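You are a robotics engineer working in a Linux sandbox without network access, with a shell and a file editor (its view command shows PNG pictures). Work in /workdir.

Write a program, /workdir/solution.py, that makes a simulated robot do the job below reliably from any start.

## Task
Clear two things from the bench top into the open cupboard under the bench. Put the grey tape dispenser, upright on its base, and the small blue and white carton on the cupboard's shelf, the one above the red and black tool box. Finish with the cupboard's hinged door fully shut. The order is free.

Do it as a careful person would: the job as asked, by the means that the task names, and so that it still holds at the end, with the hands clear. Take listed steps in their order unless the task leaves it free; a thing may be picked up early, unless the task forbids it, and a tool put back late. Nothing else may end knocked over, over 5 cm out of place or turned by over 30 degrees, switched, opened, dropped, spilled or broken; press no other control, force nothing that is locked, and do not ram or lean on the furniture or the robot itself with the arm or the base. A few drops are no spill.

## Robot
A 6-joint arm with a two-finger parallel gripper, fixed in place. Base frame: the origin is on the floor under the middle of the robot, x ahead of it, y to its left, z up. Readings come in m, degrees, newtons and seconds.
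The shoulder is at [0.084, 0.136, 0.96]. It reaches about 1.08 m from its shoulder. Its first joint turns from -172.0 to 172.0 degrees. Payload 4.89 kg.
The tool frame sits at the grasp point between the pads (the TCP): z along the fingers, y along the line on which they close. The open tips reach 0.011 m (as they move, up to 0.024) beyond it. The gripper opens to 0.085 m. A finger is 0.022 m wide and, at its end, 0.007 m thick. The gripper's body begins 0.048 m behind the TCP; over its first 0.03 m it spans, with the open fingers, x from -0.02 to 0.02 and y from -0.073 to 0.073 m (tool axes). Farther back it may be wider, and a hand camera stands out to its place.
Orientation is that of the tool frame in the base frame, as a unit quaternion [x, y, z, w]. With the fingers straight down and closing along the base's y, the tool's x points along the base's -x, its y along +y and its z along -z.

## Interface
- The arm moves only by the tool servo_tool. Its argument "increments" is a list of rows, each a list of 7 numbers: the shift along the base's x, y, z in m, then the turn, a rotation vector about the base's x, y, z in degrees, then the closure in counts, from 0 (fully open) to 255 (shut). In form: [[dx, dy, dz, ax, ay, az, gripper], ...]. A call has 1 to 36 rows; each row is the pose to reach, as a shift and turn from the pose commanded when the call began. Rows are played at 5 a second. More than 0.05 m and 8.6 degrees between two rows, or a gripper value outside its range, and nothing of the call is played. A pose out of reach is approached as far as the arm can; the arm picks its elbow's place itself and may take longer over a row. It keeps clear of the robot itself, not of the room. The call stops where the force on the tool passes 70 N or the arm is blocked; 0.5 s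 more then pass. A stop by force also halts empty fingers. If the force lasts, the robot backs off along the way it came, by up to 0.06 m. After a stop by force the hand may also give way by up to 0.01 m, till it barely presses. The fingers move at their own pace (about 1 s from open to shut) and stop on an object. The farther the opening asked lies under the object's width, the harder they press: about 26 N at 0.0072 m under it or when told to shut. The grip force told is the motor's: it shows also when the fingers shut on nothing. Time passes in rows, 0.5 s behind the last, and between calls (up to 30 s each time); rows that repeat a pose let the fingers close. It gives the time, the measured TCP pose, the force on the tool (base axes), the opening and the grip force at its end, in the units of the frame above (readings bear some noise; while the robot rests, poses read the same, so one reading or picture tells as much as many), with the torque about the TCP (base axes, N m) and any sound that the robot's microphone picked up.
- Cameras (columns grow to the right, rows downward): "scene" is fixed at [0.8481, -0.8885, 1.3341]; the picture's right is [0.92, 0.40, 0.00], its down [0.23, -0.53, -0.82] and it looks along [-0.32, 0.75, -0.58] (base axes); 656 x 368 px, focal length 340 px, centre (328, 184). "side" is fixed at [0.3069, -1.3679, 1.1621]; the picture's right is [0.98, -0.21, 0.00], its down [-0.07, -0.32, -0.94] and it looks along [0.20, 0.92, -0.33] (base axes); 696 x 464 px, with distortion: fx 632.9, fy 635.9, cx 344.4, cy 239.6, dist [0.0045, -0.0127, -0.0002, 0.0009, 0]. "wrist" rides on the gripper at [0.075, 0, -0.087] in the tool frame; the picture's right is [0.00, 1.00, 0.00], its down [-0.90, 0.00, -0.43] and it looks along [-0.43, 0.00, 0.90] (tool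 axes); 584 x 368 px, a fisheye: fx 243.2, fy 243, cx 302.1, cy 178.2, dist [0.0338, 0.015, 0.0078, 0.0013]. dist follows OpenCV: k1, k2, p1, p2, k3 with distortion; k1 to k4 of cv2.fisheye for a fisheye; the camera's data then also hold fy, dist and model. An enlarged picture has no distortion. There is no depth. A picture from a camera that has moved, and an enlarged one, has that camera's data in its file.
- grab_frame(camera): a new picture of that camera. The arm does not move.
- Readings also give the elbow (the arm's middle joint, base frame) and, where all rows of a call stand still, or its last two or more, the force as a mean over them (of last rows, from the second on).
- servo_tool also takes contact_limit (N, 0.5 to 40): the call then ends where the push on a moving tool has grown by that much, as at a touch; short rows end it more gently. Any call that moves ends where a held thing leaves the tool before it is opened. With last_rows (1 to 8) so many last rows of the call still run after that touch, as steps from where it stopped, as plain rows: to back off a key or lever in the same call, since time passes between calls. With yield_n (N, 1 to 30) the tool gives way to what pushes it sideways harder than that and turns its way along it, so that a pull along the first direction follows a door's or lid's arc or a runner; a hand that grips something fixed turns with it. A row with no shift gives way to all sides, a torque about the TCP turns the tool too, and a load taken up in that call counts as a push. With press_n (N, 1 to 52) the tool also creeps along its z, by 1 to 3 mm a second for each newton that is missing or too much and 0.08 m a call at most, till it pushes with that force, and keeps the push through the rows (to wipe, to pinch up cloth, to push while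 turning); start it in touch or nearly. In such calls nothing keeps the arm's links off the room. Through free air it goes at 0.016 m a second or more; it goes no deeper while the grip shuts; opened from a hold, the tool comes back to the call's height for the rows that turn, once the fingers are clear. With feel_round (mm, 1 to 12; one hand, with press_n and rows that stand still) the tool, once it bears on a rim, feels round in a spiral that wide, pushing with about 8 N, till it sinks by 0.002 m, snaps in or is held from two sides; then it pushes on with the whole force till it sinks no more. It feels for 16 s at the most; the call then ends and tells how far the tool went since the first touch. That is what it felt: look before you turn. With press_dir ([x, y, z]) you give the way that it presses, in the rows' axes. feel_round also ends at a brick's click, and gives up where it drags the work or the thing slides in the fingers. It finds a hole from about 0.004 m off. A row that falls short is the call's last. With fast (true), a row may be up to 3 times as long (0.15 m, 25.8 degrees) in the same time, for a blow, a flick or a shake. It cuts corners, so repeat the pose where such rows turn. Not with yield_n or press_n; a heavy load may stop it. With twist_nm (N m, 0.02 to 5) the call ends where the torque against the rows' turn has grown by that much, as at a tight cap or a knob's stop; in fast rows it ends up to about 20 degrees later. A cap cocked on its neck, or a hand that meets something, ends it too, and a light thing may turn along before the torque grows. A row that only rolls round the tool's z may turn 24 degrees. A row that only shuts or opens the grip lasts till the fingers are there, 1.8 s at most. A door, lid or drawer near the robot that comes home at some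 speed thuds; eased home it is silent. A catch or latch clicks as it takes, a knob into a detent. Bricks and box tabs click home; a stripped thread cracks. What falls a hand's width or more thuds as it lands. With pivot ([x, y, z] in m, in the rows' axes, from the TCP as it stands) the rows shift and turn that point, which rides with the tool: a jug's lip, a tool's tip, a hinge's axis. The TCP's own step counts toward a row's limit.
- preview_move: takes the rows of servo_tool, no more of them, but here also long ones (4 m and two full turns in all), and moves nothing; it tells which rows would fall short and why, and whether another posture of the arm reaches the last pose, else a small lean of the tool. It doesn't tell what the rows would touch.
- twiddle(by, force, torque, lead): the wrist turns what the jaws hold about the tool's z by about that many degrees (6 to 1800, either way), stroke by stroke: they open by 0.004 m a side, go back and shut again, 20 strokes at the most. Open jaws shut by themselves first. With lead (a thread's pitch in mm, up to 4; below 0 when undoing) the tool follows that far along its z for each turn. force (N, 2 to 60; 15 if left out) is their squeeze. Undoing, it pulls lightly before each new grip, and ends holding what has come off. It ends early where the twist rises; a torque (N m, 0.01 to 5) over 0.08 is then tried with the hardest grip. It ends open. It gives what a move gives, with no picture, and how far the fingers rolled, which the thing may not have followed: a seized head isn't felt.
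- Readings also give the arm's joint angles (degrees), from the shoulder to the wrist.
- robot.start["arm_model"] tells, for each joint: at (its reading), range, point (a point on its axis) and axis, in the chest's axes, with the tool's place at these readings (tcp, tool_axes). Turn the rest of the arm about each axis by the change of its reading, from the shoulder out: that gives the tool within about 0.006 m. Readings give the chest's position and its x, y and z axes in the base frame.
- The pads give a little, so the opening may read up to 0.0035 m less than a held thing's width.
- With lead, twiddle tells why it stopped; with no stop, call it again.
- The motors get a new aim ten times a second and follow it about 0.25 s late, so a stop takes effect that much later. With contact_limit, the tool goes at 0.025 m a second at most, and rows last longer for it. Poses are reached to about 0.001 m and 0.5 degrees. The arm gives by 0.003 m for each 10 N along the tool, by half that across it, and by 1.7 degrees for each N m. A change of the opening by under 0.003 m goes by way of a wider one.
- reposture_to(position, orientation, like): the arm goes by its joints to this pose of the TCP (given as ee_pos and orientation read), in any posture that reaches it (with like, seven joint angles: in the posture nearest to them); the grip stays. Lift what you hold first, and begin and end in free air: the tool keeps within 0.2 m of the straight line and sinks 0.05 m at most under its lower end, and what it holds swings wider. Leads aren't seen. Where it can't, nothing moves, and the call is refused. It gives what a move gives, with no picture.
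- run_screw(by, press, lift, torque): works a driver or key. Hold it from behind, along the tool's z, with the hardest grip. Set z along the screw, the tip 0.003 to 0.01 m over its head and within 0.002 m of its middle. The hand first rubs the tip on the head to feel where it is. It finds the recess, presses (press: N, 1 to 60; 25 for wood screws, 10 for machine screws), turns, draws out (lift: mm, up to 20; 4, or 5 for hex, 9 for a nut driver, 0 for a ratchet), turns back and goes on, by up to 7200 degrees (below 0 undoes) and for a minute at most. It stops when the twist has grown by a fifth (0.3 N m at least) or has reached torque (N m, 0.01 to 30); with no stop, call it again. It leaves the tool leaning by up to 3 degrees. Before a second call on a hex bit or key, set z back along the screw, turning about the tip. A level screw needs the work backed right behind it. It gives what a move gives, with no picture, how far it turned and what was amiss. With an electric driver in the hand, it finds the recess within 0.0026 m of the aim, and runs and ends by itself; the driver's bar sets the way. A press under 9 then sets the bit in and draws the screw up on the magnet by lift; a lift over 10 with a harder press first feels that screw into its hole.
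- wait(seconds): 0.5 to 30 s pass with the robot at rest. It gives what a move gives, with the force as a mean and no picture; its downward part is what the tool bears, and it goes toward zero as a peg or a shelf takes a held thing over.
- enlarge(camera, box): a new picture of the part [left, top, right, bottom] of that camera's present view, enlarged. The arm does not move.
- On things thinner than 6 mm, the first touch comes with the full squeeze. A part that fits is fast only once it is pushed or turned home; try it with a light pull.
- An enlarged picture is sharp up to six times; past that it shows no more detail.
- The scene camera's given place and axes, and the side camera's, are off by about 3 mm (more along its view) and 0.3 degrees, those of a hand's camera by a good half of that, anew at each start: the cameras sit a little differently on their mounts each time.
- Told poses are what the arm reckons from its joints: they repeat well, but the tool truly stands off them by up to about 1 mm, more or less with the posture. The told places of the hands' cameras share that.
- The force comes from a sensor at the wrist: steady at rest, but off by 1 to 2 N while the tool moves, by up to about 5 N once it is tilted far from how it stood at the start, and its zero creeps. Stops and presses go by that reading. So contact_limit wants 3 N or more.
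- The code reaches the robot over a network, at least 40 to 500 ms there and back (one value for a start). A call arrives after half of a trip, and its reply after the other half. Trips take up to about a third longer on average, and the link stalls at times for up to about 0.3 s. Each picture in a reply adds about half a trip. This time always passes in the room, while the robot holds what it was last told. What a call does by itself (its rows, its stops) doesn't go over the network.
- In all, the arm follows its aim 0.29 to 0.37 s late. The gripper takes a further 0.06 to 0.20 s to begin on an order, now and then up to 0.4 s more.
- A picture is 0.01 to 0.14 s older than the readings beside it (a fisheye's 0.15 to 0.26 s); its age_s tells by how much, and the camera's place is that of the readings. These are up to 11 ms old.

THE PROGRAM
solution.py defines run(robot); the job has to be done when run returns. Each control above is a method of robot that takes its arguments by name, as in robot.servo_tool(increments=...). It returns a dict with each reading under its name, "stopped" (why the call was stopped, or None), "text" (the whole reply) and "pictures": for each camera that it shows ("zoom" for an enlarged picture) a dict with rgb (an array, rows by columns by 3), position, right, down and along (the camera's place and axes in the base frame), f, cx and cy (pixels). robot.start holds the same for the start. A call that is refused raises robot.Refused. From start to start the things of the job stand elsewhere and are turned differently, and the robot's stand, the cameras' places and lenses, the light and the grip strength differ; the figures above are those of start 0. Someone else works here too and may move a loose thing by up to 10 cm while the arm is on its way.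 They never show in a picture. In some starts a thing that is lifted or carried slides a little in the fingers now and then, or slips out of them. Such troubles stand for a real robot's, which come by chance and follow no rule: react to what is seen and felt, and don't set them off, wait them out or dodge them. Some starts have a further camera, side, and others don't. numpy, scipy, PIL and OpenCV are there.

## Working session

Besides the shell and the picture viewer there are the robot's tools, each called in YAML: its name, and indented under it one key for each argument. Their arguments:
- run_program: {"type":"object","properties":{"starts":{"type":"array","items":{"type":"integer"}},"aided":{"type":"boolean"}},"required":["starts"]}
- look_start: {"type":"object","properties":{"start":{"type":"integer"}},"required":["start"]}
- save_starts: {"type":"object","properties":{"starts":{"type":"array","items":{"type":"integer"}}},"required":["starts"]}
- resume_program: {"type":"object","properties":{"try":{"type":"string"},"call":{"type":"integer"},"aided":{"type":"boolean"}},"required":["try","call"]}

Start 0 reads:
clock: 0.0
ee_pos: [0.558, 0.0472, 1.0431]
orientation: [0.0, 1.0, 0.0, -0.001]
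contact_force: [0.0, 0.0, 0.0]
wrist_torque: [0.0, 0.0, 0.0]
grip_width: 0.0853
gripper_force: 0.2
joint angles: [-10.1, 0.5, 0.0, 104.3, 104.7, 90.0, -10.1]
elbow: [0.0649, 0.006, 1.3851]
chest position: [-0.0, 0.0, 0.9601]
chest axes: [[1.0, 0.0, 0.0], [0.0, 1.0, 0.0], [0.0, 0.0, 1.0]]
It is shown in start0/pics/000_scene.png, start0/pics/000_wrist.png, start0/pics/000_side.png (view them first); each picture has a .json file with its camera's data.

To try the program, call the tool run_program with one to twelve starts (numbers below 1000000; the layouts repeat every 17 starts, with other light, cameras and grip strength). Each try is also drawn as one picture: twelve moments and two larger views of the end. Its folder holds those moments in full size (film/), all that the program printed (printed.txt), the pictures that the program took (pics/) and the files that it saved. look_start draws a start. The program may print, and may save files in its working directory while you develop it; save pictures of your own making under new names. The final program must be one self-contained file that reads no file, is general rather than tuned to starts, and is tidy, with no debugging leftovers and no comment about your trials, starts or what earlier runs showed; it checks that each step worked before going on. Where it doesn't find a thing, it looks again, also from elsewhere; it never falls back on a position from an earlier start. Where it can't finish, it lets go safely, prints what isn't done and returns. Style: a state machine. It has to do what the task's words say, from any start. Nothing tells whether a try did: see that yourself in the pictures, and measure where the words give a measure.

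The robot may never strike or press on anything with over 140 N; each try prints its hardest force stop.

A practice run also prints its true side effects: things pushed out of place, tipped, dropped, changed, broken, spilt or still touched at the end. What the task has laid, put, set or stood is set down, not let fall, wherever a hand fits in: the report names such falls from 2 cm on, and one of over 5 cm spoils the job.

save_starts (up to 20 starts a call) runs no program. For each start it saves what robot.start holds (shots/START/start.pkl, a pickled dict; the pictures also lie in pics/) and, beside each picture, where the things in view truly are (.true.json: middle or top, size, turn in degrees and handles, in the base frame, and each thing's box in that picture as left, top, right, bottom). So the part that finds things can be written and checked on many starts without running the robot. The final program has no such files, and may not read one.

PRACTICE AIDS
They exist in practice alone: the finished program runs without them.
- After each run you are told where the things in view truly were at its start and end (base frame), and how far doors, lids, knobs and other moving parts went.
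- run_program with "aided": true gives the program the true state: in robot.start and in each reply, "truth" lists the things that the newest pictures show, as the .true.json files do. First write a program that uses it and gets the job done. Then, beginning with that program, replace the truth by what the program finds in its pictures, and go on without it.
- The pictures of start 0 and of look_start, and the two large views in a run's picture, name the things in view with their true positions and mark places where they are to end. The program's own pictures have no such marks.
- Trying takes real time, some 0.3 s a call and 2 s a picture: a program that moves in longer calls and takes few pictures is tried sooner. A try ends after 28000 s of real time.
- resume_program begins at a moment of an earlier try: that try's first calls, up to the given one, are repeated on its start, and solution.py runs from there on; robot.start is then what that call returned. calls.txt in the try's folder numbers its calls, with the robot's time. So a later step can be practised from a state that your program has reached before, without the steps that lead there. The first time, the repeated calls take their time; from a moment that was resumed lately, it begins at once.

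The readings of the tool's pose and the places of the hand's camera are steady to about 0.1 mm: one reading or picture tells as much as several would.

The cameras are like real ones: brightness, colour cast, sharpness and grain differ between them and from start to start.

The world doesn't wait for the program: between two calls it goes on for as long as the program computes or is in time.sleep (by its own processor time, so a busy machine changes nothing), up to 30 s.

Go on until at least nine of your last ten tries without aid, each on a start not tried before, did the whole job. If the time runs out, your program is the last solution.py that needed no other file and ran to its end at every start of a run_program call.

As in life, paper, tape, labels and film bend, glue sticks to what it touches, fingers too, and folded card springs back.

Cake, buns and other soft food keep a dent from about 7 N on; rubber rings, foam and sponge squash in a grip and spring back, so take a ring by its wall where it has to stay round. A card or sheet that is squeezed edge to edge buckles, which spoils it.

```bash
cd /workdir; ls -laR . | head -50; cat start0/pics/*.json; nproc; python3 -c "import cv2, scipy, numpy; print(cv2.__version__, scipy.__version__, numpy.__version__)"; pip list 2>/dev/null
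```

```text
.:
total 16
drwxr-xr-x  4 agent agent 4096 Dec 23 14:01 .
drwxr-xr-x 22 root  root  4096 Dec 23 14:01 ..
drwxr-xr-x  2 agent agent 4096 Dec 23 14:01 pics
drwxr-xr-x  3 agent agent 4096 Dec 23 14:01 start0

./pics:
total 8
drwxr-xr-x 2 agent agent 4096 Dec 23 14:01 .
drwxr-xr-x 4 agent agent 4096 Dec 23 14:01 ..

./start0:
total 12
drwxr-xr-x 3 agent agent 4096 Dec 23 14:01 .
drwxr-xr-x 4 agent agent 4096 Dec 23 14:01 ..
drwxr-xr-x 2 agent agent 4096 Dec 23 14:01 pics

./start0/pics:
total 1160
drwxr-xr-x 2 agent agent   4096 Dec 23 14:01 .
drwxr-xr-x 3 agent agent   4096 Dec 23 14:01 ..
-rw-r--r-- 1 agent agent    197 Jan  1  1970 000_scene.json
-rw-r--r-- 1 agent agent 417335 Jan  1  1970 000_scene.png
-rw-r--r-- 1 agent agent    277 Jan  1  1970 000_side.json
-rw-r--r-- 1 agent agent 424109 Jan  1  1970 000_side.png
-rw-r--r-- 1 agent agent    264 Jan  1  1970 000_wrist.json
-rw-r--r-- 1 agent agent 319915 Jan  1  1970 000_wrist.png
{"position": [0.8481, -0.8885, 1.3341], "right": [0.9182, 0.3961, 0.0], "down": [0.2286, -0.5298, -0.8168], "along": [-0.3235, 0.7499, -0.577], "f": 339.9, "cx": 328.0, "cy": 184.0, "age_s": 0.063}{"position": [0.3069, -1.3679, 1.1621], "right": [0.9777, -0.2099, 0.0], "down": [-0.0692, -0.3224, -0.9441], "along": [0.1982, 0.923, -0.3297], "f": 632.9, "cx": 344.4, "cy": 239.6, "fy": 635.9, "dist": [0.0045, -0.0127, -0.0002, 0.0009, 0], "model": "radial", "age_s": 0.072}{"position": [0.4839, 0.0471, 1.13], "right": [0.0004, 1.0, -0.0015], "down": [0.9028, 0.0003, 0.43], "along": [0.43, -0.0014, -0.9028], "f": 243.2, "cx": 302.1, "cy": 178.2, "fy": 243.0, "dist": [0.0338, 0.015, 0.0078, 0.0013], "model": "fisheye", "age_s": 0.159}2
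4.12.0 1.16.1 2.3.5
```

View /workdir/start0/pics/000_scene.png

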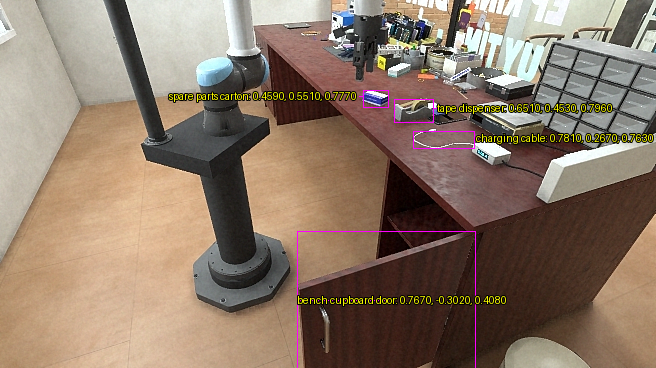

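View /workdir/start0/pics/000_wrist.png

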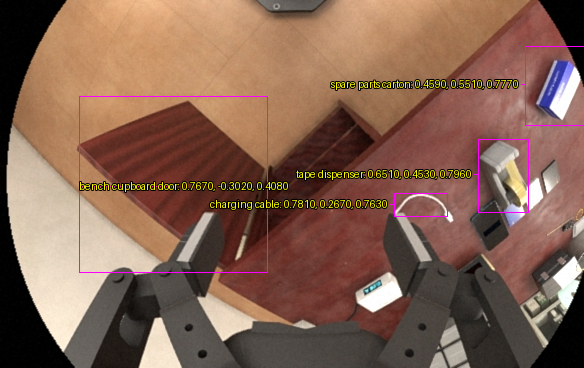

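View /workdir/start0/pics/000_side.png

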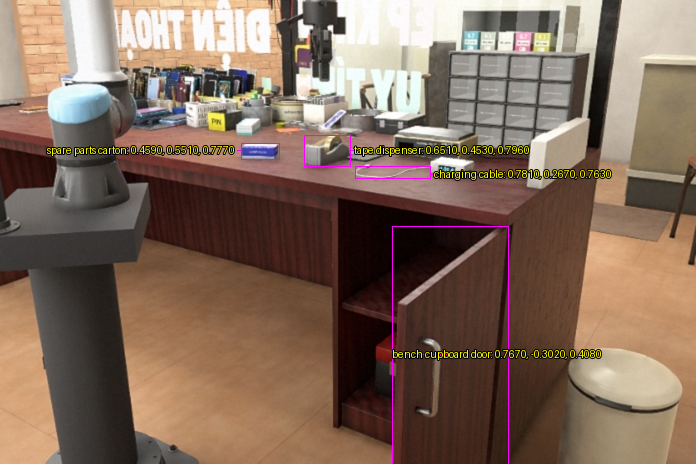

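save_starts:
  starts: [0,1,2,3,4,5,6,7,8,9,10,11,12,13,14,15,16,17,18,19]

```text
shots/0: start.pkl, pics/000_scene.true.json, pics/000_wrist.true.json, pics/000_side.true.json
shots/1: start.pkl, pics/000_scene.true.json, pics/000_wrist.true.json, pics/000_side.true.json
shots/2: start.pkl, pics/000_scene.true.json, pics/000_wrist.true.json, pics/000_side.true.json
shots/3: start.pkl, pics/000_scene.true.json, pics/000_wrist.true.json, pics/000_side.true.json
shots/4: start.pkl, pics/000_scene.true.json, pics/000_wrist.true.json, pics/000_side.true.json
shots/5: start.pkl, pics/000_scene.true.json, pics/000_wrist.true.json, pics/000_side.true.json
shots/6: start.pkl, pics/000_scene.true.json, pics/000_wrist.true.json, pics/000_side.true.json
shots/7: start.pkl, pics/000_scene.true.json, pics/000_wrist.true.json, pics/000_side.true.json
shots/8: start.pkl, pics/000_scene.true.json, pics/000_wrist.true.json, pics/000_side.true.json
shots/9: start.pkl, pics/000_scene.true.json, pics/000_wrist.true.json, pics/000_side.true.json
shots/10: start.pkl, pics/000_scene.true.json, pics/000_wrist.true.json, pics/000_side.true.json
shots/11: start.pkl, pics/000_scene.true.json, pics/000_wrist.true.json, pics/000_side.true.json
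shots/12: start.pkl, pics/000_scene.true.json, pics/000_wrist.true.json, pics/000_side.true.json
shots/13: start.pkl, pics/000_scene.true.json, pics/000_wrist.true.json, pics/000_side.true.json
shots/14: start.pkl, pics/000_scene.true.json, pics/000_wrist.true.json, pics/000_side.true.json
shots/15: start.pkl, pics/000_scene.true.json, pics/000_wrist.true.json, pics/000_side.true.json
shots/16: start.pkl, pics/000_scene.true.json, pics/000_wrist.true.json, pics/000_side.true.json
shots/17: start.pkl, pics/000_scene.true.json, pics/000_wrist.true.json, pics/000_side.true.json
shots/18: start.pkl, pics/000_scene.true.json, pics/000_wrist.true.json, pics/000_side.true.json
shots/19: start.pkl, pics/000_scene.true.json, pics/000_wrist.true.json, pics/000_side.true.json
```

```bash
cd /workdir; ls shots/0 shots/0/pics; for f in shots/0/pics/*.true.json; do echo $f; cat $f; echo; done; python3 -c "
import pickle
d=pickle.load(open('shots/0/start.pkl','rb'))
for k,v in d.items():
    if k=='pictures':
        for c,p in v.items(): print(c,{a:(b if a!='rgb' else b.shape) for a,b in p.items()})
    else: print(k,repr(v))
"
```

```text
shots/0:
pics
start.pkl

shots/0/pics:
000_scene.json
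000_scene.png
000_scene.true.json
000_side.json
000_side.png
000_side.true.json
000_wrist.json
000_wrist.png
000_wrist.true.json
shots/0/pics/000_scene.true.json
{"time_s": 0.0, "things": [{"name": "tape dispenser", "centre": [0.651, 0.453, 0.796], "size": [0.15, 0.058, 0.072], "yaw": 43.0, "tilt": 0, "foot_top_z": [0.76, 0.832], "box": [394, 99, 433, 122]}, {"name": "spare parts carton", "centre": [0.459, 0.551, 0.777], "size": [0.1, 0.056, 0.035], "yaw": -19.0, "tilt": 0, "foot_top_z": [0.76, 0.795], "box": [363, 90, 388, 107]}, {"name": "bench cupboard door", "centre": [0.767, -0.302, 0.408], "handles": [[0.665, -0.467, 0.57]], "moves": "turns", "axis": [0.0, 0.0, 1.0], "pivot": [0.944, -0.138, 0.09], "now": 90.0, "shut_open": [0.0, 110.0], "box": [297, 231, 475, 368]}, {"name": "charging cable", "centre": [0.781, 0.267, 0.763], "corners": [[0.917, 0.273, 0.772], [0.736, 0.34, 0.763], [0.697, 0.251, 0.762], [0.919, 0.269, 0.774]], "top_z": 0.774, "box": [413, 131, 474, 148]}]}
shots/0/pics/000_side.true.json
{"time_s": 0.0, "things": [{"name": "tape dispenser", "centre": [0.651, 0.453, 0.796], "size": [0.15, 0.058, 0.072], "yaw": 43.0, "tilt": 0, "foot_top_z": [0.76, 0.832], "box": [304, 135, 350, 166]}, {"name": "spare parts carton", "centre": [0.459, 0.551, 0.777], "size": [0.1, 0.056, 0.035], "yaw": -19.0, "tilt": 0, "foot_top_z": [0.76, 0.795], "box": [241, 143, 279, 159]}, {"name": "bench cupboard door", "centre": [0.767, -0.302, 0.408], "handles": [[0.665, -0.467, 0.57]], "moves": "turns", "axis": [0.0, 0.0, 1.0], "pivot": [0.944, -0.138, 0.09], "now": 90.0, "shut_open": [0.0, 110.0], "box": [392, 226, 508, 480]}, {"name": "charging cable", "centre": [0.781, 0.267, 0.763], "corners": [[0.917, 0.273, 0.772], [0.736, 0.34, 0.763], [0.697, 0.251, 0.762], [0.919, 0.269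, 0.774]], "top_z": 0.774, "box": [355, 166, 430, 178]}]}
shots/0/pics/000_wrist.true.json
{"time_s": 0.0, "things": [{"name": "tape dispenser", "centre": [0.651, 0.453, 0.796], "size": [0.15, 0.058, 0.072], "yaw": 43.0, "tilt": 0, "foot_top_z": [0.76, 0.832], "box": [478, 139, 528, 212]}, {"name": "spare parts carton", "centre": [0.459, 0.551, 0.777], "size": [0.1, 0.056, 0.035], "yaw": -19.0, "tilt": 0, "foot_top_z": [0.76, 0.795], "box": [525, 46, 589, 125]}, {"name": "bench cupboard door", "centre": [0.767, -0.302, 0.408], "handles": [[0.665, -0.467, 0.57]], "moves": "turns", "axis": [0.0, 0.0, 1.0], "pivot": [0.944, -0.138, 0.09], "now": 90.0, "shut_open": [0.0, 110.0], "box": [79, 96, 267, 272]}, {"name": "charging cable", "centre": [0.781, 0.267, 0.763], "corners": [[0.917, 0.273, 0.772], [0.736, 0.34, 0.763], [0.697, 0.251, 0.762], [0.919, 0.269, 0.774]], "top_z": 0.774, "box": [394, 193, 447, 216]}]}
stopped None
text 'clock: 0.0\nee_pos: [0.558, 0.0472, 1.0431]\norientation: [0.0, 1.0, 0.0, -0.001]\ncontact_force: [0.0, 0.0, 0.0]\nwrist_torque: [0.0, 0.0, 0.0]\ngrip_width: 0.0853\ngripper_force: 0.2\njoint angles: [-10.1, 0.5, 0.0, 104.3, 104.7, 90.0, -10.1]\nelbow: [0.0649, 0.006, 1.3851]\nchest position: [-0.0, 0.0, 0.9601]\nchest axes: [[1.0, 0.0, 0.0], [0.0, 1.0, 0.0], [0.0, 0.0, 1.0]]'
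clock 0.0
ee_pos [0.558, 0.0472, 1.0431]
orientation [0.0, 1.0, 0.0, -0.001]
contact_force [0.0, 0.0, 0.0]
wrist_torque [0.0, 0.0, 0.0]
grip_width 0.0853
gripper_force 0.2
joint angles [-10.1, 0.5, 0.0, 104.3, 104.7, 90.0, -10.1]
elbow [0.0649, 0.006, 1.3851]
chest position [-0.0, 0.0, 0.9601]
chest axes [[1.0, 0.0, 0.0], [0.0, 1.0, 0.0], [0.0, 0.0, 1.0]]
scene {'position': array([ 0.8481, -0.8885,  1.3341]), 'right': array([0.9182, 0.3961, 0.    ]), 'down': array([ 0.2286, -0.5298, -0.8168]), 'along': array([-0.3235,  0.7499, -0.577 ]), 'f': 339.9, 'cx': 328.0, 'cy': 184.0, 'age_s': 0.063, 'rgb': (368, 656, 3)}
wrist {'position': array([0.4839, 0.0471, 1.13  ]), 'right': array([ 4.0e-04,  1.0e+00, -1.5e-03]), 'down': array([9.028e-01, 3.000e-04, 4.300e-01]), 'along': array([ 0.43  , -0.0014, -0.9028]), 'f': 243.2, 'cx': 302.1, 'cy': 178.2, 'fy': 243.0, 'dist': array([0.0338, 0.015 , 0.0078, 0.0013]), 'model': 'fisheye', 'age_s': 0.159, 'rgb': (368, 584, 3)}
side {'position': array([ 0.3069, -1.3679,  1.1621]), 'right': array([ 0.9777, -0.2099,  0.    ]), 'down': array([-0.0692, -0.3224, -0.9441]), 'along': array([ 0.1982,  0.923 , -0.3297]), 'f': 632.9, 'cx': 344.4, 'cy': 239.6, 'fy': 635.9, 'dist': array([ 0.0045, -0.0127, -0.0002,  0.0009,  0.    ]), 'model': 'radial', 'age_s': 0.072, 'rgb': (464, 696, 3)}
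arm_model {'at': [-10.12, 0.45, 0.0, 104.27, 104.65, 90.0, -10.07], 'range': [[-170.0, 170.0], [-95.0, 112.0], [0.0, 0.0], [2.0, 164.0], [-66.0, 273.0], [-170.0, 170.0], [-175.0, 175.0]], 'point': [[0.06, 0.0, 0.0], [0.0842, 0.1359, 0.0], [0.0842, 0.1359, 0.0], [0.0645, 0.0063, 0.425], [0.4378, -0.0603, 0.3253], [0.4601, 0.0647, 0.3253], [0.5584, 0.0472, 0.2252]], 'axis': [[0.0, 0.0, 1.0], [0.1757, 0.9845, 0.0], [0.0, 0.0, 0.0], [0.1757, 0.9845, 0.0], [-0.1757, -0.9845, 0.0], [-0.9845, 0.1757, 0.0013], [-0.0013, 0.0002, -1.0]], 'slides': [False, False, False, False, False, False, False], 'tcp': [0.5582, 0.0472, 0.0832], 'tool_axes': [[-1.0, 0.0008, 0.0013], [0.0008, 1.0, 0.0002], [-0.0013, 0.0002, -1.0]]}
```

```bash
cd /workdir; python3 -c "
import pickle,json,glob,numpy as np
from PIL import Image
for s in range(20):
    d=pickle.load(open(f'shots/{s}/start.pkl','rb'))
    T={}
    for f in glob.glob(f'shots/{s}/pics/*.true.json'):
        for t in json.load(open(f))['things']: T[t['name']]=t
    print(s,d['ee_pos'],d['orientation'],d['chest position'],d['chest axes'][0],d['joint angles'],list(d['pictures']))
    for c,p in d['pictures'].items(): print('    ',c,p['position'],p['along'],p['f'],p['rgb'].shape,p.get('model'))
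    for n,t in T.items(): print('    ',n,{k:v for k,v in t.items() if k not in('name','box','axis','moves','corners')})
for cam in ['scene','wrist','side']:
  for part in range(2):
    ims=[Image.fromarray(pickle.load(open(f'shots/{s}/start.pkl','rb'))['pictures'][cam]['rgb']) for s in range(part*9,part*9+9)]
    w=max(i.width for i in ims);h=max(i.height for i in ims)
    M=Image.new('RGB',(w*3,h*3))
    for i,m in enumerate(ims): M.paste(m,(i%3*w,i//3*h))
    M.save(f'/tmp/m_{cam}{part}.png')
"
```

```text
0 [0.558, 0.0472, 1.0431] [0.0, 1.0, 0.0, -0.001] [-0.0, 0.0, 0.9601] [1.0, 0.0, 0.0] [-10.1, 0.5, 0.0, 104.3, 104.7, 90.0, -10.1] ['scene', 'wrist', 'side']
     scene [ 0.8481 -0.8885  1.3341] [-0.3235  0.7499 -0.577 ] 339.9 (368, 656, 3) None
     wrist [0.4839 0.0471 1.13  ] [ 0.43   -0.0014 -0.9028] 243.2 (368, 584, 3) fisheye
     side [ 0.3069 -1.3679  1.1621] [ 0.1982  0.923  -0.3297] 632.9 (464, 696, 3) radial
     tape dispenser {'centre': [0.651, 0.453, 0.796], 'size': [0.15, 0.058, 0.072], 'yaw': 43.0, 'tilt': 0, 'foot_top_z': [0.76, 0.832]}
     spare parts carton {'centre': [0.459, 0.551, 0.777], 'size': [0.1, 0.056, 0.035], 'yaw': -19.0, 'tilt': 0, 'foot_top_z': [0.76, 0.795]}
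     bench cupboard door {'centre': [0.767, -0.302, 0.408], 'handles': [[0.665, -0.467, 0.57]], 'pivot': [0.944, -0.138, 0.09], 'now': 90.0, 'shut_open': [0.0, 110.0]}
     charging cable {'centre': [0.781, 0.267, 0.763], 'top_z': 0.774}
1 [0.4172, -0.2722, 1.0307] [0.0, 1.0, -0.001, 0.0] [-0.0, -0.0001, 0.9598] [1.0, 0.0, 0.0] [-54.6, -6.5, 0.0, 112.8, 106.4, 90.0, -54.6] ['scene', 'wrist', 'side']
     scene [ 0.4802 -1.3257  2.0841] [ 0.0445  0.6923 -0.7202] 505.5 (368, 656, 3) None
     wrist [ 0.3419 -0.2708  1.1171] [ 0.4311 -0.0026 -0.9023] 243.2 (368, 584, 3) fisheye
     side [ 0.4129 -1.4011  1.2082] [ 0.0939  0.9317 -0.3508] 632.9 (464, 696, 3) radial
     tape dispenser {'centre': [0.558, 0.371, 0.796], 'size': [0.15, 0.058, 0.072], 'yaw': -143.0, 'tilt': 0, 'foot_top_z': [0.76, 0.832]}
     bench cupboard shelf {'top': [0.894, 0.152, 0.408], 'size': [0.4, 0.32], 'yaw': -45.0}
     spare parts carton {'centre': [0.411, 0.554, 0.777], 'size': [0.1, 0.056, 0.035], 'yaw': 39.0, 'tilt': 0, 'foot_top_z': [0.76, 0.795]}
     bench cupboard door {'centre': [0.732, -0.337, 0.408], 'handles': [[0.629, -0.502, 0.57]], 'pivot': [0.909, -0.173, 0.09], 'now': 90.0, 'shut_open': [0.0, 110.0]}
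2 [0.6418, -0.0786, 1.0343] [0.0, 1.0, 0.0, 0.0] [-0.0001, 0.0, 0.96] [1.0, 0.0004, 0.0] [-20.9, 12.5, 0.0, 92.1, 104.6, 90.0, -20.9] ['scene', 'wrist', 'side']
     scene [ 0.1778 -0.7166  1.5406] [ 0.37    0.5507 -0.7482] 382.6 (368, 656, 3) None
     wrist [ 0.5663 -0.0779  1.1212] [ 0.4297 -0.     -0.903 ] 243.2 (368, 584, 3) fisheye
     side [ 0.4548 -1.4058  1.185 ] [ 0.1224  0.9346 -0.334 ] 632.9 (464, 696, 3) radial
     tape dispenser {'centre': [0.658, 0.414, 0.796], 'size': [0.15, 0.058, 0.072], 'yaw': 64.0, 'tilt': 0, 'foot_top_z': [0.76, 0.832]}
     bench cupboard shelf {'top': [0.965, 0.152, 0.408], 'size': [0.4, 0.32], 'yaw': -45.0}
     spare parts carton {'centre': [0.529, 0.621, 0.777], 'size': [0.1, 0.056, 0.035], 'yaw': -6.0, 'tilt': 0, 'foot_top_z': [0.76, 0.795]}
     bench cupboard door {'centre': [0.803, -0.337, 0.408], 'handles': [[0.7, -0.502, 0.57]], 'pivot': [0.979, -0.173, 0.09], 'now': 90.0, 'shut_open': [0.0, 110.0]}
     charging cable {'centre': [0.816, 0.232, 0.763], 'top_z': 0.774}
3 [0.3997, 0.2374, 0.9751] [0.0, 1.0, 0.001, 0.0] [-0.0, -0.0, 0.9599] [1.0, 0.0, 0.0] [16.0, -8.8, 0.0, 123.3, 114.6, 89.9, 16.0] ['scene', 'wrist', 'side']
     scene [ 0.4295 -1.616   1.796 ] [ 0.0581  0.8194 -0.5703] 505.5 (368, 656, 3) None
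     wrist [0.3251 0.2366 1.0616] [ 0.4299  0.0028 -0.9029] 243.2 (368, 584, 3) fisheye
     side [ 0.6469 -1.1102  1.1208] [-0.148   0.8985 -0.4133] 456.2 (464, 696, 3) radial
     tape dispenser {'centre': [0.623, 0.347, 0.796], 'size': [0.15, 0.058, 0.072], 'yaw': 128.0, 'tilt': 0, 'foot_top_z': [0.76, 0.832]}
     bench cupboard shelf {'top': [0.894, 0.081, 0.408], 'size': [0.4, 0.32], 'yaw': -45.0}
     spare parts carton {'centre': [0.303, 0.434, 0.777], 'size': [0.1, 0.056, 0.035], 'yaw': 71.0, 'tilt': 0, 'foot_top_z': [0.76, 0.795]}
     bench cupboard door {'centre': [0.732, -0.408, 0.408], 'handles': [[0.629, -0.573, 0.57]], 'pivot': [0.909, -0.244, 0.09], 'now': 90.0, 'shut_open': [0.0, 110.0]}
     charging plug {'centre': [0.709, 0.243, 0.763], 'size': [0.011, 0.006, 0.024], 'yaw': -45.0, 'tilt': 90, 'foot_top_z': [0.76, 0.766]}
     charging cable {'centre': [0.746, 0.161, 0.763], 'top_z': 0.774}
     spare battery {'centre': [0.711, 0.442, 0.763], 'size': [0.05, 0.075, 0.006], 'yaw': -45.0, 'tilt': 0, 'foot_top_z': [0.76, 0.765]}
     phone with a flat battery {'centre': [0.75, 0.382, 0.764], 'size': [0.072, 0.009, 0.152], 'yaw': 135.0, 'tilt': 90, 'foot_top_z': [0.76, 0.768]}
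4 [0.4911, -0.0833, 0.9793] [0.0, 1.0, 0.0, 0.0] [-0.0001, -0.0003, 0.9599] [1.0, 0.0004, 0.0] [-28.7, -5.2, 0.0, 119.6, 114.4, 90.0, -28.7] ['scene', 'wrist', 'side']
     scene [ 0.8762 -1.2608  1.5182] [-0.2734  0.7736 -0.5716] 463.5 (368, 656, 3) None
     wrist [ 0.4168 -0.0842  1.0659] [ 4.313e-01 -8.000e-04 -9.022e-01] 243.2 (368, 584, 3) fisheye
     side [-0.2058 -0.8754  1.1043] [ 0.6842  0.6565 -0.3176] 622.6 (464, 696, 3) radial
     tape dispenser {'centre': [0.514, 0.175, 0.796], 'size': [0.15, 0.058, 0.072], 'yaw': -57.0, 'tilt': 0, 'foot_top_z': [0.76, 0.832]}
     bench cupboard shelf {'top': [0.894, 0.082, 0.408], 'size': [0.4, 0.32], 'yaw': -45.0}
     spare parts carton {'centre': [0.399, 0.53, 0.777], 'size': [0.1, 0.056, 0.035], 'yaw': 68.0, 'tilt': 0, 'foot_top_z': [0.76, 0.795]}
     bench cupboard door {'centre': [0.732, -0.408, 0.408], 'handles': [[0.63, -0.573, 0.57]], 'pivot': [0.909, -0.244, 0.09], 'now': 90.0, 'shut_open': [0.0, 110.0]}
     charging cable {'centre': [0.746, 0.162, 0.763], 'top_z': 0.774}
     charging plug {'centre': [0.709, 0.243, 0.763], 'size': [0.011, 0.006, 0.024], 'yaw': -45.0, 'tilt': 90, 'foot_top_z': [0.76, 0.766]}
5 [0.3796, 0.4974, 1.0546] [-0.001, 1.0, 0.0, 0.0] [0.0001, 0.0001, 0.9599] [1.0, 0.0004, 0.0] [44.2, 12.5, 0.0, 89.1, 101.5, 90.0, 44.1] ['scene', 'wrist', 'side']
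     scene [ 0.5965 -1.1935  1.6137] [-0.0228  0.7885 -0.6146] 443.9 (368, 656, 3) None
     wrist [0.3047 0.4978 1.1412] [ 0.4291  0.0017 -0.9033] 243.2 (368, 584, 3) fisheye
     side [ 0.2984 -1.7385  1.4252] [ 0.111   0.9174 -0.3822] 632.9 (464, 696, 3) radial
     tape dispenser {'centre': [0.612, 0.363, 0.796], 'size': [0.15, 0.058, 0.072], 'yaw': -133.0, 'tilt': 0, 'foot_top_z': [0.76, 0.832]}
     bench cupboard shelf {'top': [0.894, 0.152, 0.408], 'size': [0.4, 0.32], 'yaw': -45.0}
     spare parts carton {'centre': [0.287, 0.573, 0.777], 'size': [0.1, 0.056, 0.035], 'yaw': -64.0, 'tilt': 0, 'foot_top_z': [0.76, 0.795]}
     bench cupboard door {'centre': [0.732, -0.337, 0.408], 'handles': [[0.63, -0.502, 0.57]], 'pivot': [0.909, -0.173, 0.09], 'now': 90.0, 'shut_open': [0.0, 110.0]}
     spare battery {'centre': [0.71, 0.513, 0.763], 'size': [0.05, 0.075, 0.006], 'yaw': -45.0, 'tilt': 0, 'foot_top_z': [0.76, 0.765]}
6 [0.5219, 0.203, 0.9887] [0.003, 1.0, 0.0, 0.0] [-0.0001, -0.0002, 0.96] [1.0, 0.0, 0.0] [8.3, 3.5, 0.0, 109.6, 113.1, 90.0, 8.7] ['scene', 'wrist', 'side']
     scene [ 0.7309 -0.9903  1.3066] [-0.2052  0.8019 -0.5612] 332.8 (368, 656, 3) None
     wrist [0.4472 0.2038 1.0754] [ 0.4309 -0.0023 -0.9024] 243.2 (368, 584, 3) fisheye
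     side [-0.1124 -0.8588  1.1969] [ 0.6144  0.6734 -0.4111] 632.9 (464, 696, 3) radial
     tape dispenser {'centre': [0.622, 0.384, 0.796], 'size': [0.15, 0.058, 0.072], 'yaw': -114.0, 'tilt': 0, 'foot_top_z': [0.76, 0.832]}
     bench cupboard shelf {'top': [0.93, 0.117, 0.408], 'size': [0.4, 0.32], 'yaw': -45.0}
     spare parts carton {'centre': [0.438, 0.577, 0.777], 'size': [0.1, 0.056, 0.035], 'yaw': -44.0, 'tilt': 0, 'foot_top_z': [0.76, 0.795]}
     bench cupboard door {'centre': [0.767, -0.373, 0.408], 'handles': [[0.665, -0.537, 0.57]], 'pivot': [0.944, -0.209, 0.09], 'now': 90.0, 'shut_open': [0.0, 110.0]}
     charging plug {'centre': [0.745, 0.278, 0.763], 'size': [0.011, 0.006, 0.024], 'yaw': -45.0, 'tilt': 90, 'foot_top_z': [0.76, 0.766]}
     charging cable {'centre': [0.781, 0.197, 0.763], 'top_z': 0.774}
     phone with a flat battery {'centre': [0.785, 0.417, 0.764], 'size': [0.072, 0.009, 0.152], 'yaw': 135.0, 'tilt': 90, 'foot_top_z': [0.76, 0.768]}
     spare battery {'centre': [0.654, 0.569, 0.763], 'size': [0.05, 0.075, 0.006], 'yaw': -45.0, 'tilt': 0, 'foot_top_z': [0.76, 0.765]}
7 [0.3829, 0.4289, 1.0319] [-0.001, 1.0, -0.001, 0.0] [-0.0002, 0.0001, 0.9601] [1.0, 0.0, 0.0] [38.6, 5.9, 0.0, 100.3, 106.1, 90.0, 38.5] ['scene', 'wrist', 'side']
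     scene [ 0.4616 -0.7024  1.637 ] [-0.0119  0.5815 -0.8134] 303.7 (368, 656, 3) None
     wrist [0.3084 0.4297 1.1183] [ 0.4306 -0.     -0.9025] 243.2 (368, 584, 3) fisheye
     side [ 0.507  -1.0781  1.0805] [-0.0039  0.93   -0.3675] 486.5 (464, 696, 3) radial
     tape dispenser {'centre': [0.423, 0.358, 0.796], 'size': [0.15, 0.058, 0.072], 'yaw': 128.0, 'tilt': 0, 'foot_top_z': [0.76, 0.832]}
     spare parts carton {'centre': [0.436, 0.538, 0.777], 'size': [0.1, 0.056, 0.035], 'yaw': -22.0, 'tilt': 0, 'foot_top_z': [0.76, 0.795]}
     bench cupboard door {'centre': [0.732, -0.337, 0.408], 'handles': [[0.629, -0.502, 0.57]], 'pivot': [0.909, -0.173, 0.09], 'now': 90.0, 'shut_open': [0.0, 110.0]}
     spare battery {'centre': [0.711, 0.513, 0.763], 'size': [0.05, 0.075, 0.006], 'yaw': -45.0, 'tilt': 0, 'foot_top_z': [0.76, 0.765]}
     charging plug {'centre': [0.709, 0.313, 0.763], 'size': [0.011, 0.006, 0.024], 'yaw': -45.0, 'tilt': 90, 'foot_top_z': [0.76, 0.766]}
8 [0.5562, 0.0708, 1.0107] [0.0, 1.0, 0.0, 0.0] [-0.0001, -0.0002, 0.9601] [1.0, 0.0, 0.0] [-7.4, 1.9, 0.0, 107.8, 109.7, 90.0, -7.4] ['scene', 'wrist', 'side']
     scene [ 0.9204 -1.539   1.7005] [-0.2113  0.8245 -0.525 ] 505.5 (368, 656, 3) None
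     wrist [0.4818 0.0711 1.0976] [ 4.302e-01  5.000e-04 -9.027e-01] 243.2 (368, 584, 3) fisheye
     side [ 0.9416 -0.9053  1.2187] [-0.4345  0.7523 -0.4951] 430.6 (464, 696, 3) radial
     tape dispenser {'centre': [0.523, 0.512, 0.796], 'size': [0.15, 0.058, 0.072], 'yaw': -97.0, 'tilt': 0, 'foot_top_z': [0.76, 0.832]}
     spare parts carton {'centre': [0.351, 0.598, 0.777], 'size': [0.1, 0.056, 0.035], 'yaw': -173.0, 'tilt': 0, 'foot_top_z': [0.76, 0.795]}
     bench cupboard door {'centre': [0.767, -0.302, 0.408], 'handles': [[0.665, -0.467, 0.57]], 'pivot': [0.944, -0.138, 0.09], 'now': 90.0, 'shut_open': [0.0, 110.0]}
     charging cable {'centre': [0.781, 0.267, 0.763], 'top_z': 0.774}
     charging plug {'centre': [0.745, 0.349, 0.763], 'size': [0.011, 0.006, 0.024], 'yaw': -45.0, 'tilt': 90, 'foot_top_z': [0.76, 0.766]}
9 [0.0959, 0.5025, 1.0135] [0.0, 1.0, 0.0, 0.0] [-0.0001, -0.0001, 0.9599] [1.0, 0.0, 0.0] [70.5, 2.1, 0.0, 107.1, 109.2, 90.0, 70.5] ['scene', 'wrist', 'side']
     scene [ 1.4571 -0.3322  1.5353] [-0.6934  0.4373 -0.5727] 471.2 (368, 656, 3) None
     wrist [0.0214 0.5021 1.0998] [ 4.305e-01 -6.000e-04 -9.026e-01] 243.2 (368, 584, 3) fisheye
     side [ 0.7567 -0.6551  0.9786] [-0.2231  0.9485 -0.2249] 620.1 (464, 696, 3) radial
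     tape dispenser {'centre': [0.257, 0.572, 0.796], 'size': [0.15, 0.058, 0.072], 'yaw': -57.0, 'tilt': 0, 'foot_top_z': [0.76, 0.832]}
     bench cupboard shelf {'top': [0.575, 0.74, 0.408], 'size': [0.4, 0.32], 'yaw': 0.0}
     spare parts carton {'centre': [0.124, 0.627, 0.777], 'size': [0.1, 0.056, 0.035], 'yaw': -3.0, 'tilt': 0, 'foot_top_z': [0.76, 0.795]}
     bench cupboard door {'centre': [0.806, 0.279, 0.408], 'handles': [[0.85, 0.09, 0.57]], 'pivot': [0.815, 0.52, 0.09], 'now': 90.0, 'shut_open': [0.0, 110.0]}
     spare battery {'centre': [0.06, 0.865, 0.763], 'size': [0.05, 0.075, 0.006], 'yaw': 0.0, 'tilt': 0, 'foot_top_z': [0.76, 0.765]}
     charging cable {'centre': [0.413, 0.691, 0.763], 'top_z': 0.774}
10 [0.558, 0.0547, 1.0605] [0.0, 1.0, 0.0, 0.0] [-0.0001, -0.0001, 0.9598] [1.0, 0.0, 0.0] [-9.3, -0.1, 0.0, 102.2, 102.1, 90.0, -9.3] ['scene', 'wrist', 'side']
     scene [ 1.3162 -0.4619  1.5724] [-0.6076  0.5263 -0.5949] 464.5 (368, 656, 3) None
     wrist [0.4833 0.0553 1.1473] [ 4.306e-01 -4.000e-04 -9.025e-01] 243.2 (368, 584, 3) fisheye
     side [ 0.7369 -0.6988  0.9877] [-0.2188  0.9477 -0.2324] 618.0 (464, 696, 3) radial
     tape dispenser {'centre': [0.183, 0.514, 0.796], 'size': [0.15, 0.058, 0.072], 'yaw': 79.0, 'tilt': 0, 'foot_top_z': [0.76, 0.832]}
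     bench cupboard shelf {'top': [0.525, 0.69, 0.408], 'size': [0.4, 0.32], 'yaw': 0.0}
     spare parts carton {'centre': [0.079, 0.669, 0.777], 'size': [0.1, 0.056, 0.035], 'yaw': -66.0, 'tilt': 0, 'foot_top_z': [0.76, 0.795]}
     bench cupboard door {'centre': [0.756, 0.229, 0.408], 'handles': [[0.8, 0.04, 0.57]], 'pivot': [0.765, 0.47, 0.09], 'now': 90.0, 'shut_open': [0.0, 110.0]}
11 [0.5363, -0.0749, 1.0476] [0.0, 1.0, -0.001, 0.001] [0.0001, -0.0, 0.96] [1.0, 0.0004, 0.0] [-25.1, -2.4, 0.0, 106.4, 104.2, 90.0, -25.1] ['scene', 'wrist', 'side']
     scene [ 0.9705 -0.8549  1.8465] [-0.3947  0.5222 -0.756 ] 446.2 (368, 656, 3) None
     wrist [ 0.4608 -0.0741  1.1342] [ 4.302e-01 -8.000e-04 -9.027e-01] 243.2 (368, 584, 3) fisheye
     side [-0.1349 -0.9556  0.9948] [ 0.5816  0.7832 -0.2198] 632.9 (464, 696, 3) radial
     tape dispenser {'centre': [0.397, 0.362, 0.796], 'size': [0.15, 0.058, 0.072], 'yaw': 130.0, 'tilt': 0, 'foot_top_z': [0.76, 0.832]}
     bench cupboard shelf {'top': [0.824, 0.152, 0.408], 'size': [0.4, 0.32], 'yaw': -45.0}
     spare parts carton {'centre': [0.404, 0.638, 0.777], 'size': [0.1, 0.056, 0.035], 'yaw': -145.0, 'tilt': 0, 'foot_top_z': [0.76, 0.795]}
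     bench cupboard door {'centre': [0.661, -0.337, 0.408], 'handles': [[0.559, -0.502, 0.57]], 'pivot': [0.838, -0.173, 0.09], 'now': 90.0, 'shut_open': [0.0, 110.0]}
     charging cable {'centre': [0.675, 0.232, 0.763], 'top_z': 0.774}
12 [0.509, -0.0758, 1.0601] [-0.002, 1.0, 0.0, 0.0] [-0.0001, 0.0001, 0.9598] [1.0, 0.0004, 0.0] [-26.7, -6.6, 0.0, 108.4, 101.8, 90.0, -26.9] ['scene', 'wrist', 'side']
     scene [ 0.9693 -1.1593  1.4994] [-0.3676  0.7501 -0.5497] 468.4 (368, 656, 3) None
     wrist [ 0.4338 -0.0765  1.1466] [ 0.4299  0.001  -0.9028] 243.2 (368, 584, 3) fisheye
     side [ 0.1459 -1.0108  1.0071] [ 0.3603  0.8976 -0.2541] 576.1 (464, 696, 3) radial
     tape dispenser {'centre': [0.513, 0.333, 0.796], 'size': [0.15, 0.058, 0.072], 'yaw': -35.0, 'tilt': 0, 'foot_top_z': [0.76, 0.832]}
     bench cupboard shelf {'top': [0.859, 0.188, 0.408], 'size': [0.4, 0.32], 'yaw': -45.0}
     spare parts carton {'centre': [0.435, 0.48, 0.777], 'size': [0.1, 0.056, 0.035], 'yaw': 94.0, 'tilt': 0, 'foot_top_z': [0.76, 0.795]}
     bench cupboard door {'centre': [0.697, -0.302, 0.408], 'handles': [[0.594, -0.466, 0.57]], 'pivot': [0.873, -0.138, 0.09], 'now': 90.0, 'shut_open': [0.0, 110.0]}
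13 [0.5101, -0.1137, 0.9804] [-0.001, 1.0, -0.001, 0.001] [-0.0002, 0.0, 0.9601] [1.0, 0.0004, 0.0] [-31.0, -1.7, 0.0, 116.2, 114.6, 90.0, -31.1] ['scene', 'wrist', 'side']
     scene [ 0.0914 -0.8381  1.4357] [ 0.3964  0.6335 -0.6645] 400.8 (368, 656, 3) None
     wrist [ 0.4351 -0.1131  1.067 ] [ 0.4321 -0.002  -0.9018] 243.2 (368, 584, 3) fisheye
     side [ 0.3788 -1.4501  1.1521] [ 0.0997  0.9382 -0.3315] 632.9 (464, 696, 3) radial
     tape dispenser {'centre': [0.6, 0.313, 0.796], 'size': [0.15, 0.058, 0.072], 'yaw': -133.0, 'tilt': 0, 'foot_top_z': [0.76, 0.832]}
     bench cupboard shelf {'top': [0.859, 0.117, 0.408], 'size': [0.4, 0.32], 'yaw': -45.0}
     spare parts carton {'centre': [0.468, 0.542, 0.777], 'size': [0.1, 0.056, 0.035], 'yaw': 119.0, 'tilt': 0, 'foot_top_z': [0.76, 0.795]}
     bench cupboard door {'centre': [0.697, -0.372, 0.408], 'handles': [[0.594, -0.537, 0.57]], 'pivot': [0.873, -0.208, 0.09], 'now': 90.0, 'shut_open': [0.0, 110.0]}
     charging cable {'centre': [0.71, 0.197, 0.763], 'top_z': 0.774}
14 [0.5542, 0.1203, 1.0187] [0.001, 1.0, -0.001, 0.0] [0.0, -0.0001, 0.96] [1.0, 0.0, 0.0] [-1.6, 2.6, 0.0, 105.8, 108.4, 90.1, -1.5] ['scene', 'wrist', 'side']
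     scene [ 1.3513 -0.5593  2.0553] [-0.5016  0.4961 -0.7088] 505.5 (368, 656, 3) None
     wrist [0.4788 0.1211 1.1055] [ 4.293e-01  3.000e-04 -9.032e-01] 243.2 (368, 584, 3) fisheye
     side [ 1.1253 -0.3637  1.1657] [-0.6503  0.6127 -0.4492] 500.0 (464, 696, 3) radial
     tape dispenser {'centre': [0.101, 0.609, 0.796], 'size': [0.15, 0.058, 0.072], 'yaw': 5.0, 'tilt': 0, 'foot_top_z': [0.76, 0.832]}
     bench cupboard shelf {'top': [0.525, 0.74, 0.408], 'size': [0.4, 0.32], 'yaw': 0.0}
     spare parts carton {'centre': [0.023, 0.733, 0.777], 'size': [0.1, 0.056, 0.035], 'yaw': -25.0, 'tilt': 0, 'foot_top_z': [0.76, 0.795]}
     bench cupboard door {'centre': [0.756, 0.279, 0.408], 'handles': [[0.8, 0.09, 0.57]], 'pivot': [0.765, 0.52, 0.09], 'now': 90.0, 'shut_open': [0.0, 110.0]}
15 [0.2634, 0.5172, 1.0066] [-0.001, 1.0, 0.0, 0.0] [0.0001, 0.0001, 0.9601] [1.0, 0.0, 0.0] [54.6, 9.5, 0.0, 100.0, 109.4, 90.0, 54.5] ['scene', 'wrist', 'side']
     scene [ 1.2471 -0.0849  1.3627] [-0.7197  0.3396 -0.6056] 334.0 (368, 656, 3) None
     wrist [0.1875 0.5174 1.093 ] [ 4.319e-01 -4.000e-04 -9.019e-01] 243.2 (368, 584, 3) fisheye
     side [ 1.2535 -0.7129  1.2974] [-0.5398  0.7291 -0.4208] 632.9 (464, 696, 3) radial
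     tape dispenser {'centre': [0.197, 0.649, 0.796], 'size': [0.15, 0.058, 0.072], 'yaw': 102.0, 'tilt': 0, 'foot_top_z': [0.76, 0.832]}
     bench cupboard shelf {'top': [0.575, 0.74, 0.408], 'size': [0.4, 0.32], 'yaw': 0.0}
     spare parts carton {'centre': [0.019, 0.719, 0.777], 'size': [0.1, 0.056, 0.035], 'yaw': 33.0, 'tilt': 0, 'foot_top_z': [0.76, 0.795]}
     bench cupboard door {'centre': [0.806, 0.279, 0.408], 'handles': [[0.85, 0.09, 0.57]], 'pivot': [0.815, 0.52, 0.09], 'now': 90.0, 'shut_open': [0.0, 110.0]}
     charging plug {'centre': [0.33, 0.723, 0.763], 'size': [0.011, 0.006, 0.024], 'yaw': 0.0, 'tilt': 90, 'foot_top_z': [0.76, 0.766]}
     charging cable {'centre': [0.413, 0.691, 0.763], 'top_z': 0.774}
     phone with a flat battery {'centre': [0.26, 0.85, 0.764], 'size': [0.072, 0.009, 0.152], 'yaw': 180.0, 'tilt': 90, 'foot_top_z': [0.76, 0.768]}
     spare battery {'centre': [0.125, 0.865, 0.763], 'size': [0.05, 0.075, 0.006], 'yaw': 0.0, 'tilt': 0, 'foot_top_z': [0.76, 0.765]}
16 [0.3964, 0.465, 1.001] [-0.001, 1.0, 0.0, 0.0] [-0.0001, -0.0, 0.9599] [1.0, 0.0004, 0.0] [40.6, 12.1, 0.0, 97.7, 109.8, 90.0, 40.5] ['scene', 'wrist', 'side']
     scene [ 0.6875 -1.1958  1.548 ] [-0.1581  0.8071 -0.5688] 448.3 (368, 656, 3) None
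     wrist [0.3211 0.4655 1.0876] [ 0.4303  0.001  -0.9026] 243.2 (368, 584, 3) fisheye
     side [ 0.027  -0.994   0.9514] [ 0.4543  0.8686 -0.1978] 632.9 (464, 696, 3) radial
     tape dispenser {'centre': [0.48, 0.442, 0.796], 'size': [0.15, 0.058, 0.072], 'yaw': -142.0, 'tilt': 0, 'foot_top_z': [0.76, 0.832]}
     bench cupboard shelf {'top': [0.859, 0.188, 0.408], 'size': [0.4, 0.32], 'yaw': -45.0}
     spare parts carton {'centre': [0.319, 0.542, 0.777], 'size': [0.1, 0.056, 0.035], 'yaw': -48.0, 'tilt': 0, 'foot_top_z': [0.76, 0.795]}
     bench cupboard door {'centre': [0.697, -0.302, 0.408], 'handles': [[0.594, -0.466, 0.57]], 'pivot': [0.873, -0.138, 0.09], 'now': 90.0, 'shut_open': [0.0, 110.0]}
     spare battery {'centre': [0.675, 0.548, 0.763], 'size': [0.05, 0.075, 0.006], 'yaw': -45.0, 'tilt': 0, 'foot_top_z': [0.76, 0.765]}
     charging plug {'centre': [0.674, 0.349, 0.763], 'size': [0.011, 0.006, 0.024], 'yaw': -45.0, 'tilt': 90, 'foot_top_z': [0.76, 0.766]}
     phone with a flat battery {'centre': [0.714, 0.488, 0.764], 'size': [0.072, 0.009, 0.152], 'yaw': 135.0, 'tilt': 90, 'foot_top_z': [0.76, 0.768]}
     charging cable {'centre': [0.71, 0.268, 0.763], 'top_z': 0.774}
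17 [0.4044, -0.1744, 1.0801] [0.0, 1.0, -0.001, -0.001] [0.0002, -0.0001, 0.9597] [1.0, 0.0004, 0.0] [-47.1, -17.5, 0.0, 113.8, 96.3, 90.1, -47.1] ['scene', 'wrist', 'side']
     scene [ 0.7711 -1.2211  1.5237] [-0.158   0.8204 -0.5495] 459.0 (368, 656, 3) None
     wrist [ 0.3293 -0.1749  1.167 ] [ 0.4289  0.001  -0.9033] 243.2 (368, 584, 3) fisheye
     side [ 0.1048 -0.9606  1.0897] [ 0.461   0.8301 -0.3137] 578.5 (464, 696, 3) radial
     tape dispenser {'centre': [0.65, 0.453, 0.796], 'size': [0.15, 0.058, 0.072], 'yaw': 43.0, 'tilt': 0, 'foot_top_z': [0.76, 0.832]}
     bench cupboard shelf {'top': [0.93, 0.188, 0.408], 'size': [0.4, 0.32], 'yaw': -45.0}
     spare parts carton {'centre': [0.459, 0.551, 0.777], 'size': [0.1, 0.056, 0.035], 'yaw': -19.0, 'tilt': 0, 'foot_top_z': [0.76, 0.795]}
     bench cupboard door {'centre': [0.768, -0.302, 0.408], 'handles': [[0.665, -0.466, 0.57]], 'pivot': [0.944, -0.138, 0.09], 'now': 90.0, 'shut_open': [0.0, 110.0]}
18 [0.456, -0.0778, 1.0346] [-0.002, 1.0, -0.001, 0.0] [-0.0002, -0.0, 0.9601] [1.0, 0.0004, 0.0] [-30.5, -13.5, 0.0, 117.8, 104.4, 90.1, -30.7] ['scene', 'wrist', 'side']
     scene [ 0.6803 -1.278   1.4721] [-0.1231  0.8434 -0.523 ] 466.4 (368, 656, 3) None
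     wrist [ 0.381  -0.0774  1.1212] [ 4.298e-01 -1.000e-04 -9.029e-01] 243.2 (368, 584, 3) fisheye
     side [ 0.2168 -1.0354  1.0897] [ 0.3187  0.8776 -0.3581] 584.5 (464, 696, 3) radial
     tape dispenser {'centre': [0.558, 0.371, 0.796], 'size': [0.15, 0.058, 0.072], 'yaw': -143.0, 'tilt': 0, 'foot_top_z': [0.76, 0.832]}
     bench cupboard shelf {'top': [0.894, 0.152, 0.408], 'size': [0.4, 0.32], 'yaw': -45.0}
     spare parts carton {'centre': [0.411, 0.554, 0.777], 'size': [0.1, 0.056, 0.035], 'yaw': 39.0, 'tilt': 0, 'foot_top_z': [0.76, 0.795]}
     bench cupboard door {'centre': [0.732, -0.337, 0.408], 'handles': [[0.63, -0.502, 0.57]], 'pivot': [0.909, -0.173, 0.09], 'now': 90.0, 'shut_open': [0.0, 110.0]}
19 [0.5741, -0.0777, 1.0059] [-0.001, 1.0, 0.0, 0.001] [-0.0, -0.0, 0.96] [1.0, 0.0, 0.0] [-23.5, 4.6, 0.0, 105.6, 110.3, 90.0, -23.6] ['scene', 'wrist', 'side']
     scene [ 0.859  -1.2262  1.5243] [-0.1983  0.8065 -0.557 ] 452.2 (368, 656, 3) None
     wrist [ 0.4993 -0.0771  1.0926] [ 4.311e-01  4.000e-04 -9.024e-01] 243.2 (368, 584, 3) fisheye
     side [ 0.1403 -0.9799  1.1154] [ 0.4635  0.8175 -0.3419] 573.0 (464, 696, 3) radial
     tape dispenser {'centre': [0.658, 0.414, 0.796], 'size': [0.15, 0.058, 0.072], 'yaw': 63.0, 'tilt': 0, 'foot_top_z': [0.76, 0.832]}
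     bench cupboard shelf {'top': [0.965, 0.152, 0.408], 'size': [0.4, 0.32], 'yaw': -45.0}
     spare parts carton {'centre': [0.529, 0.621, 0.777], 'size': [0.1, 0.056, 0.035], 'yaw': -6.0, 'tilt': 0, 'foot_top_z': [0.76, 0.795]}
     bench cupboard door {'centre': [0.803, -0.337, 0.408], 'handles': [[0.7, -0.502, 0.57]], 'pivot': [0.979, -0.173, 0.09], 'now': 90.0, 'shut_open': [0.0, 110.0]}
```

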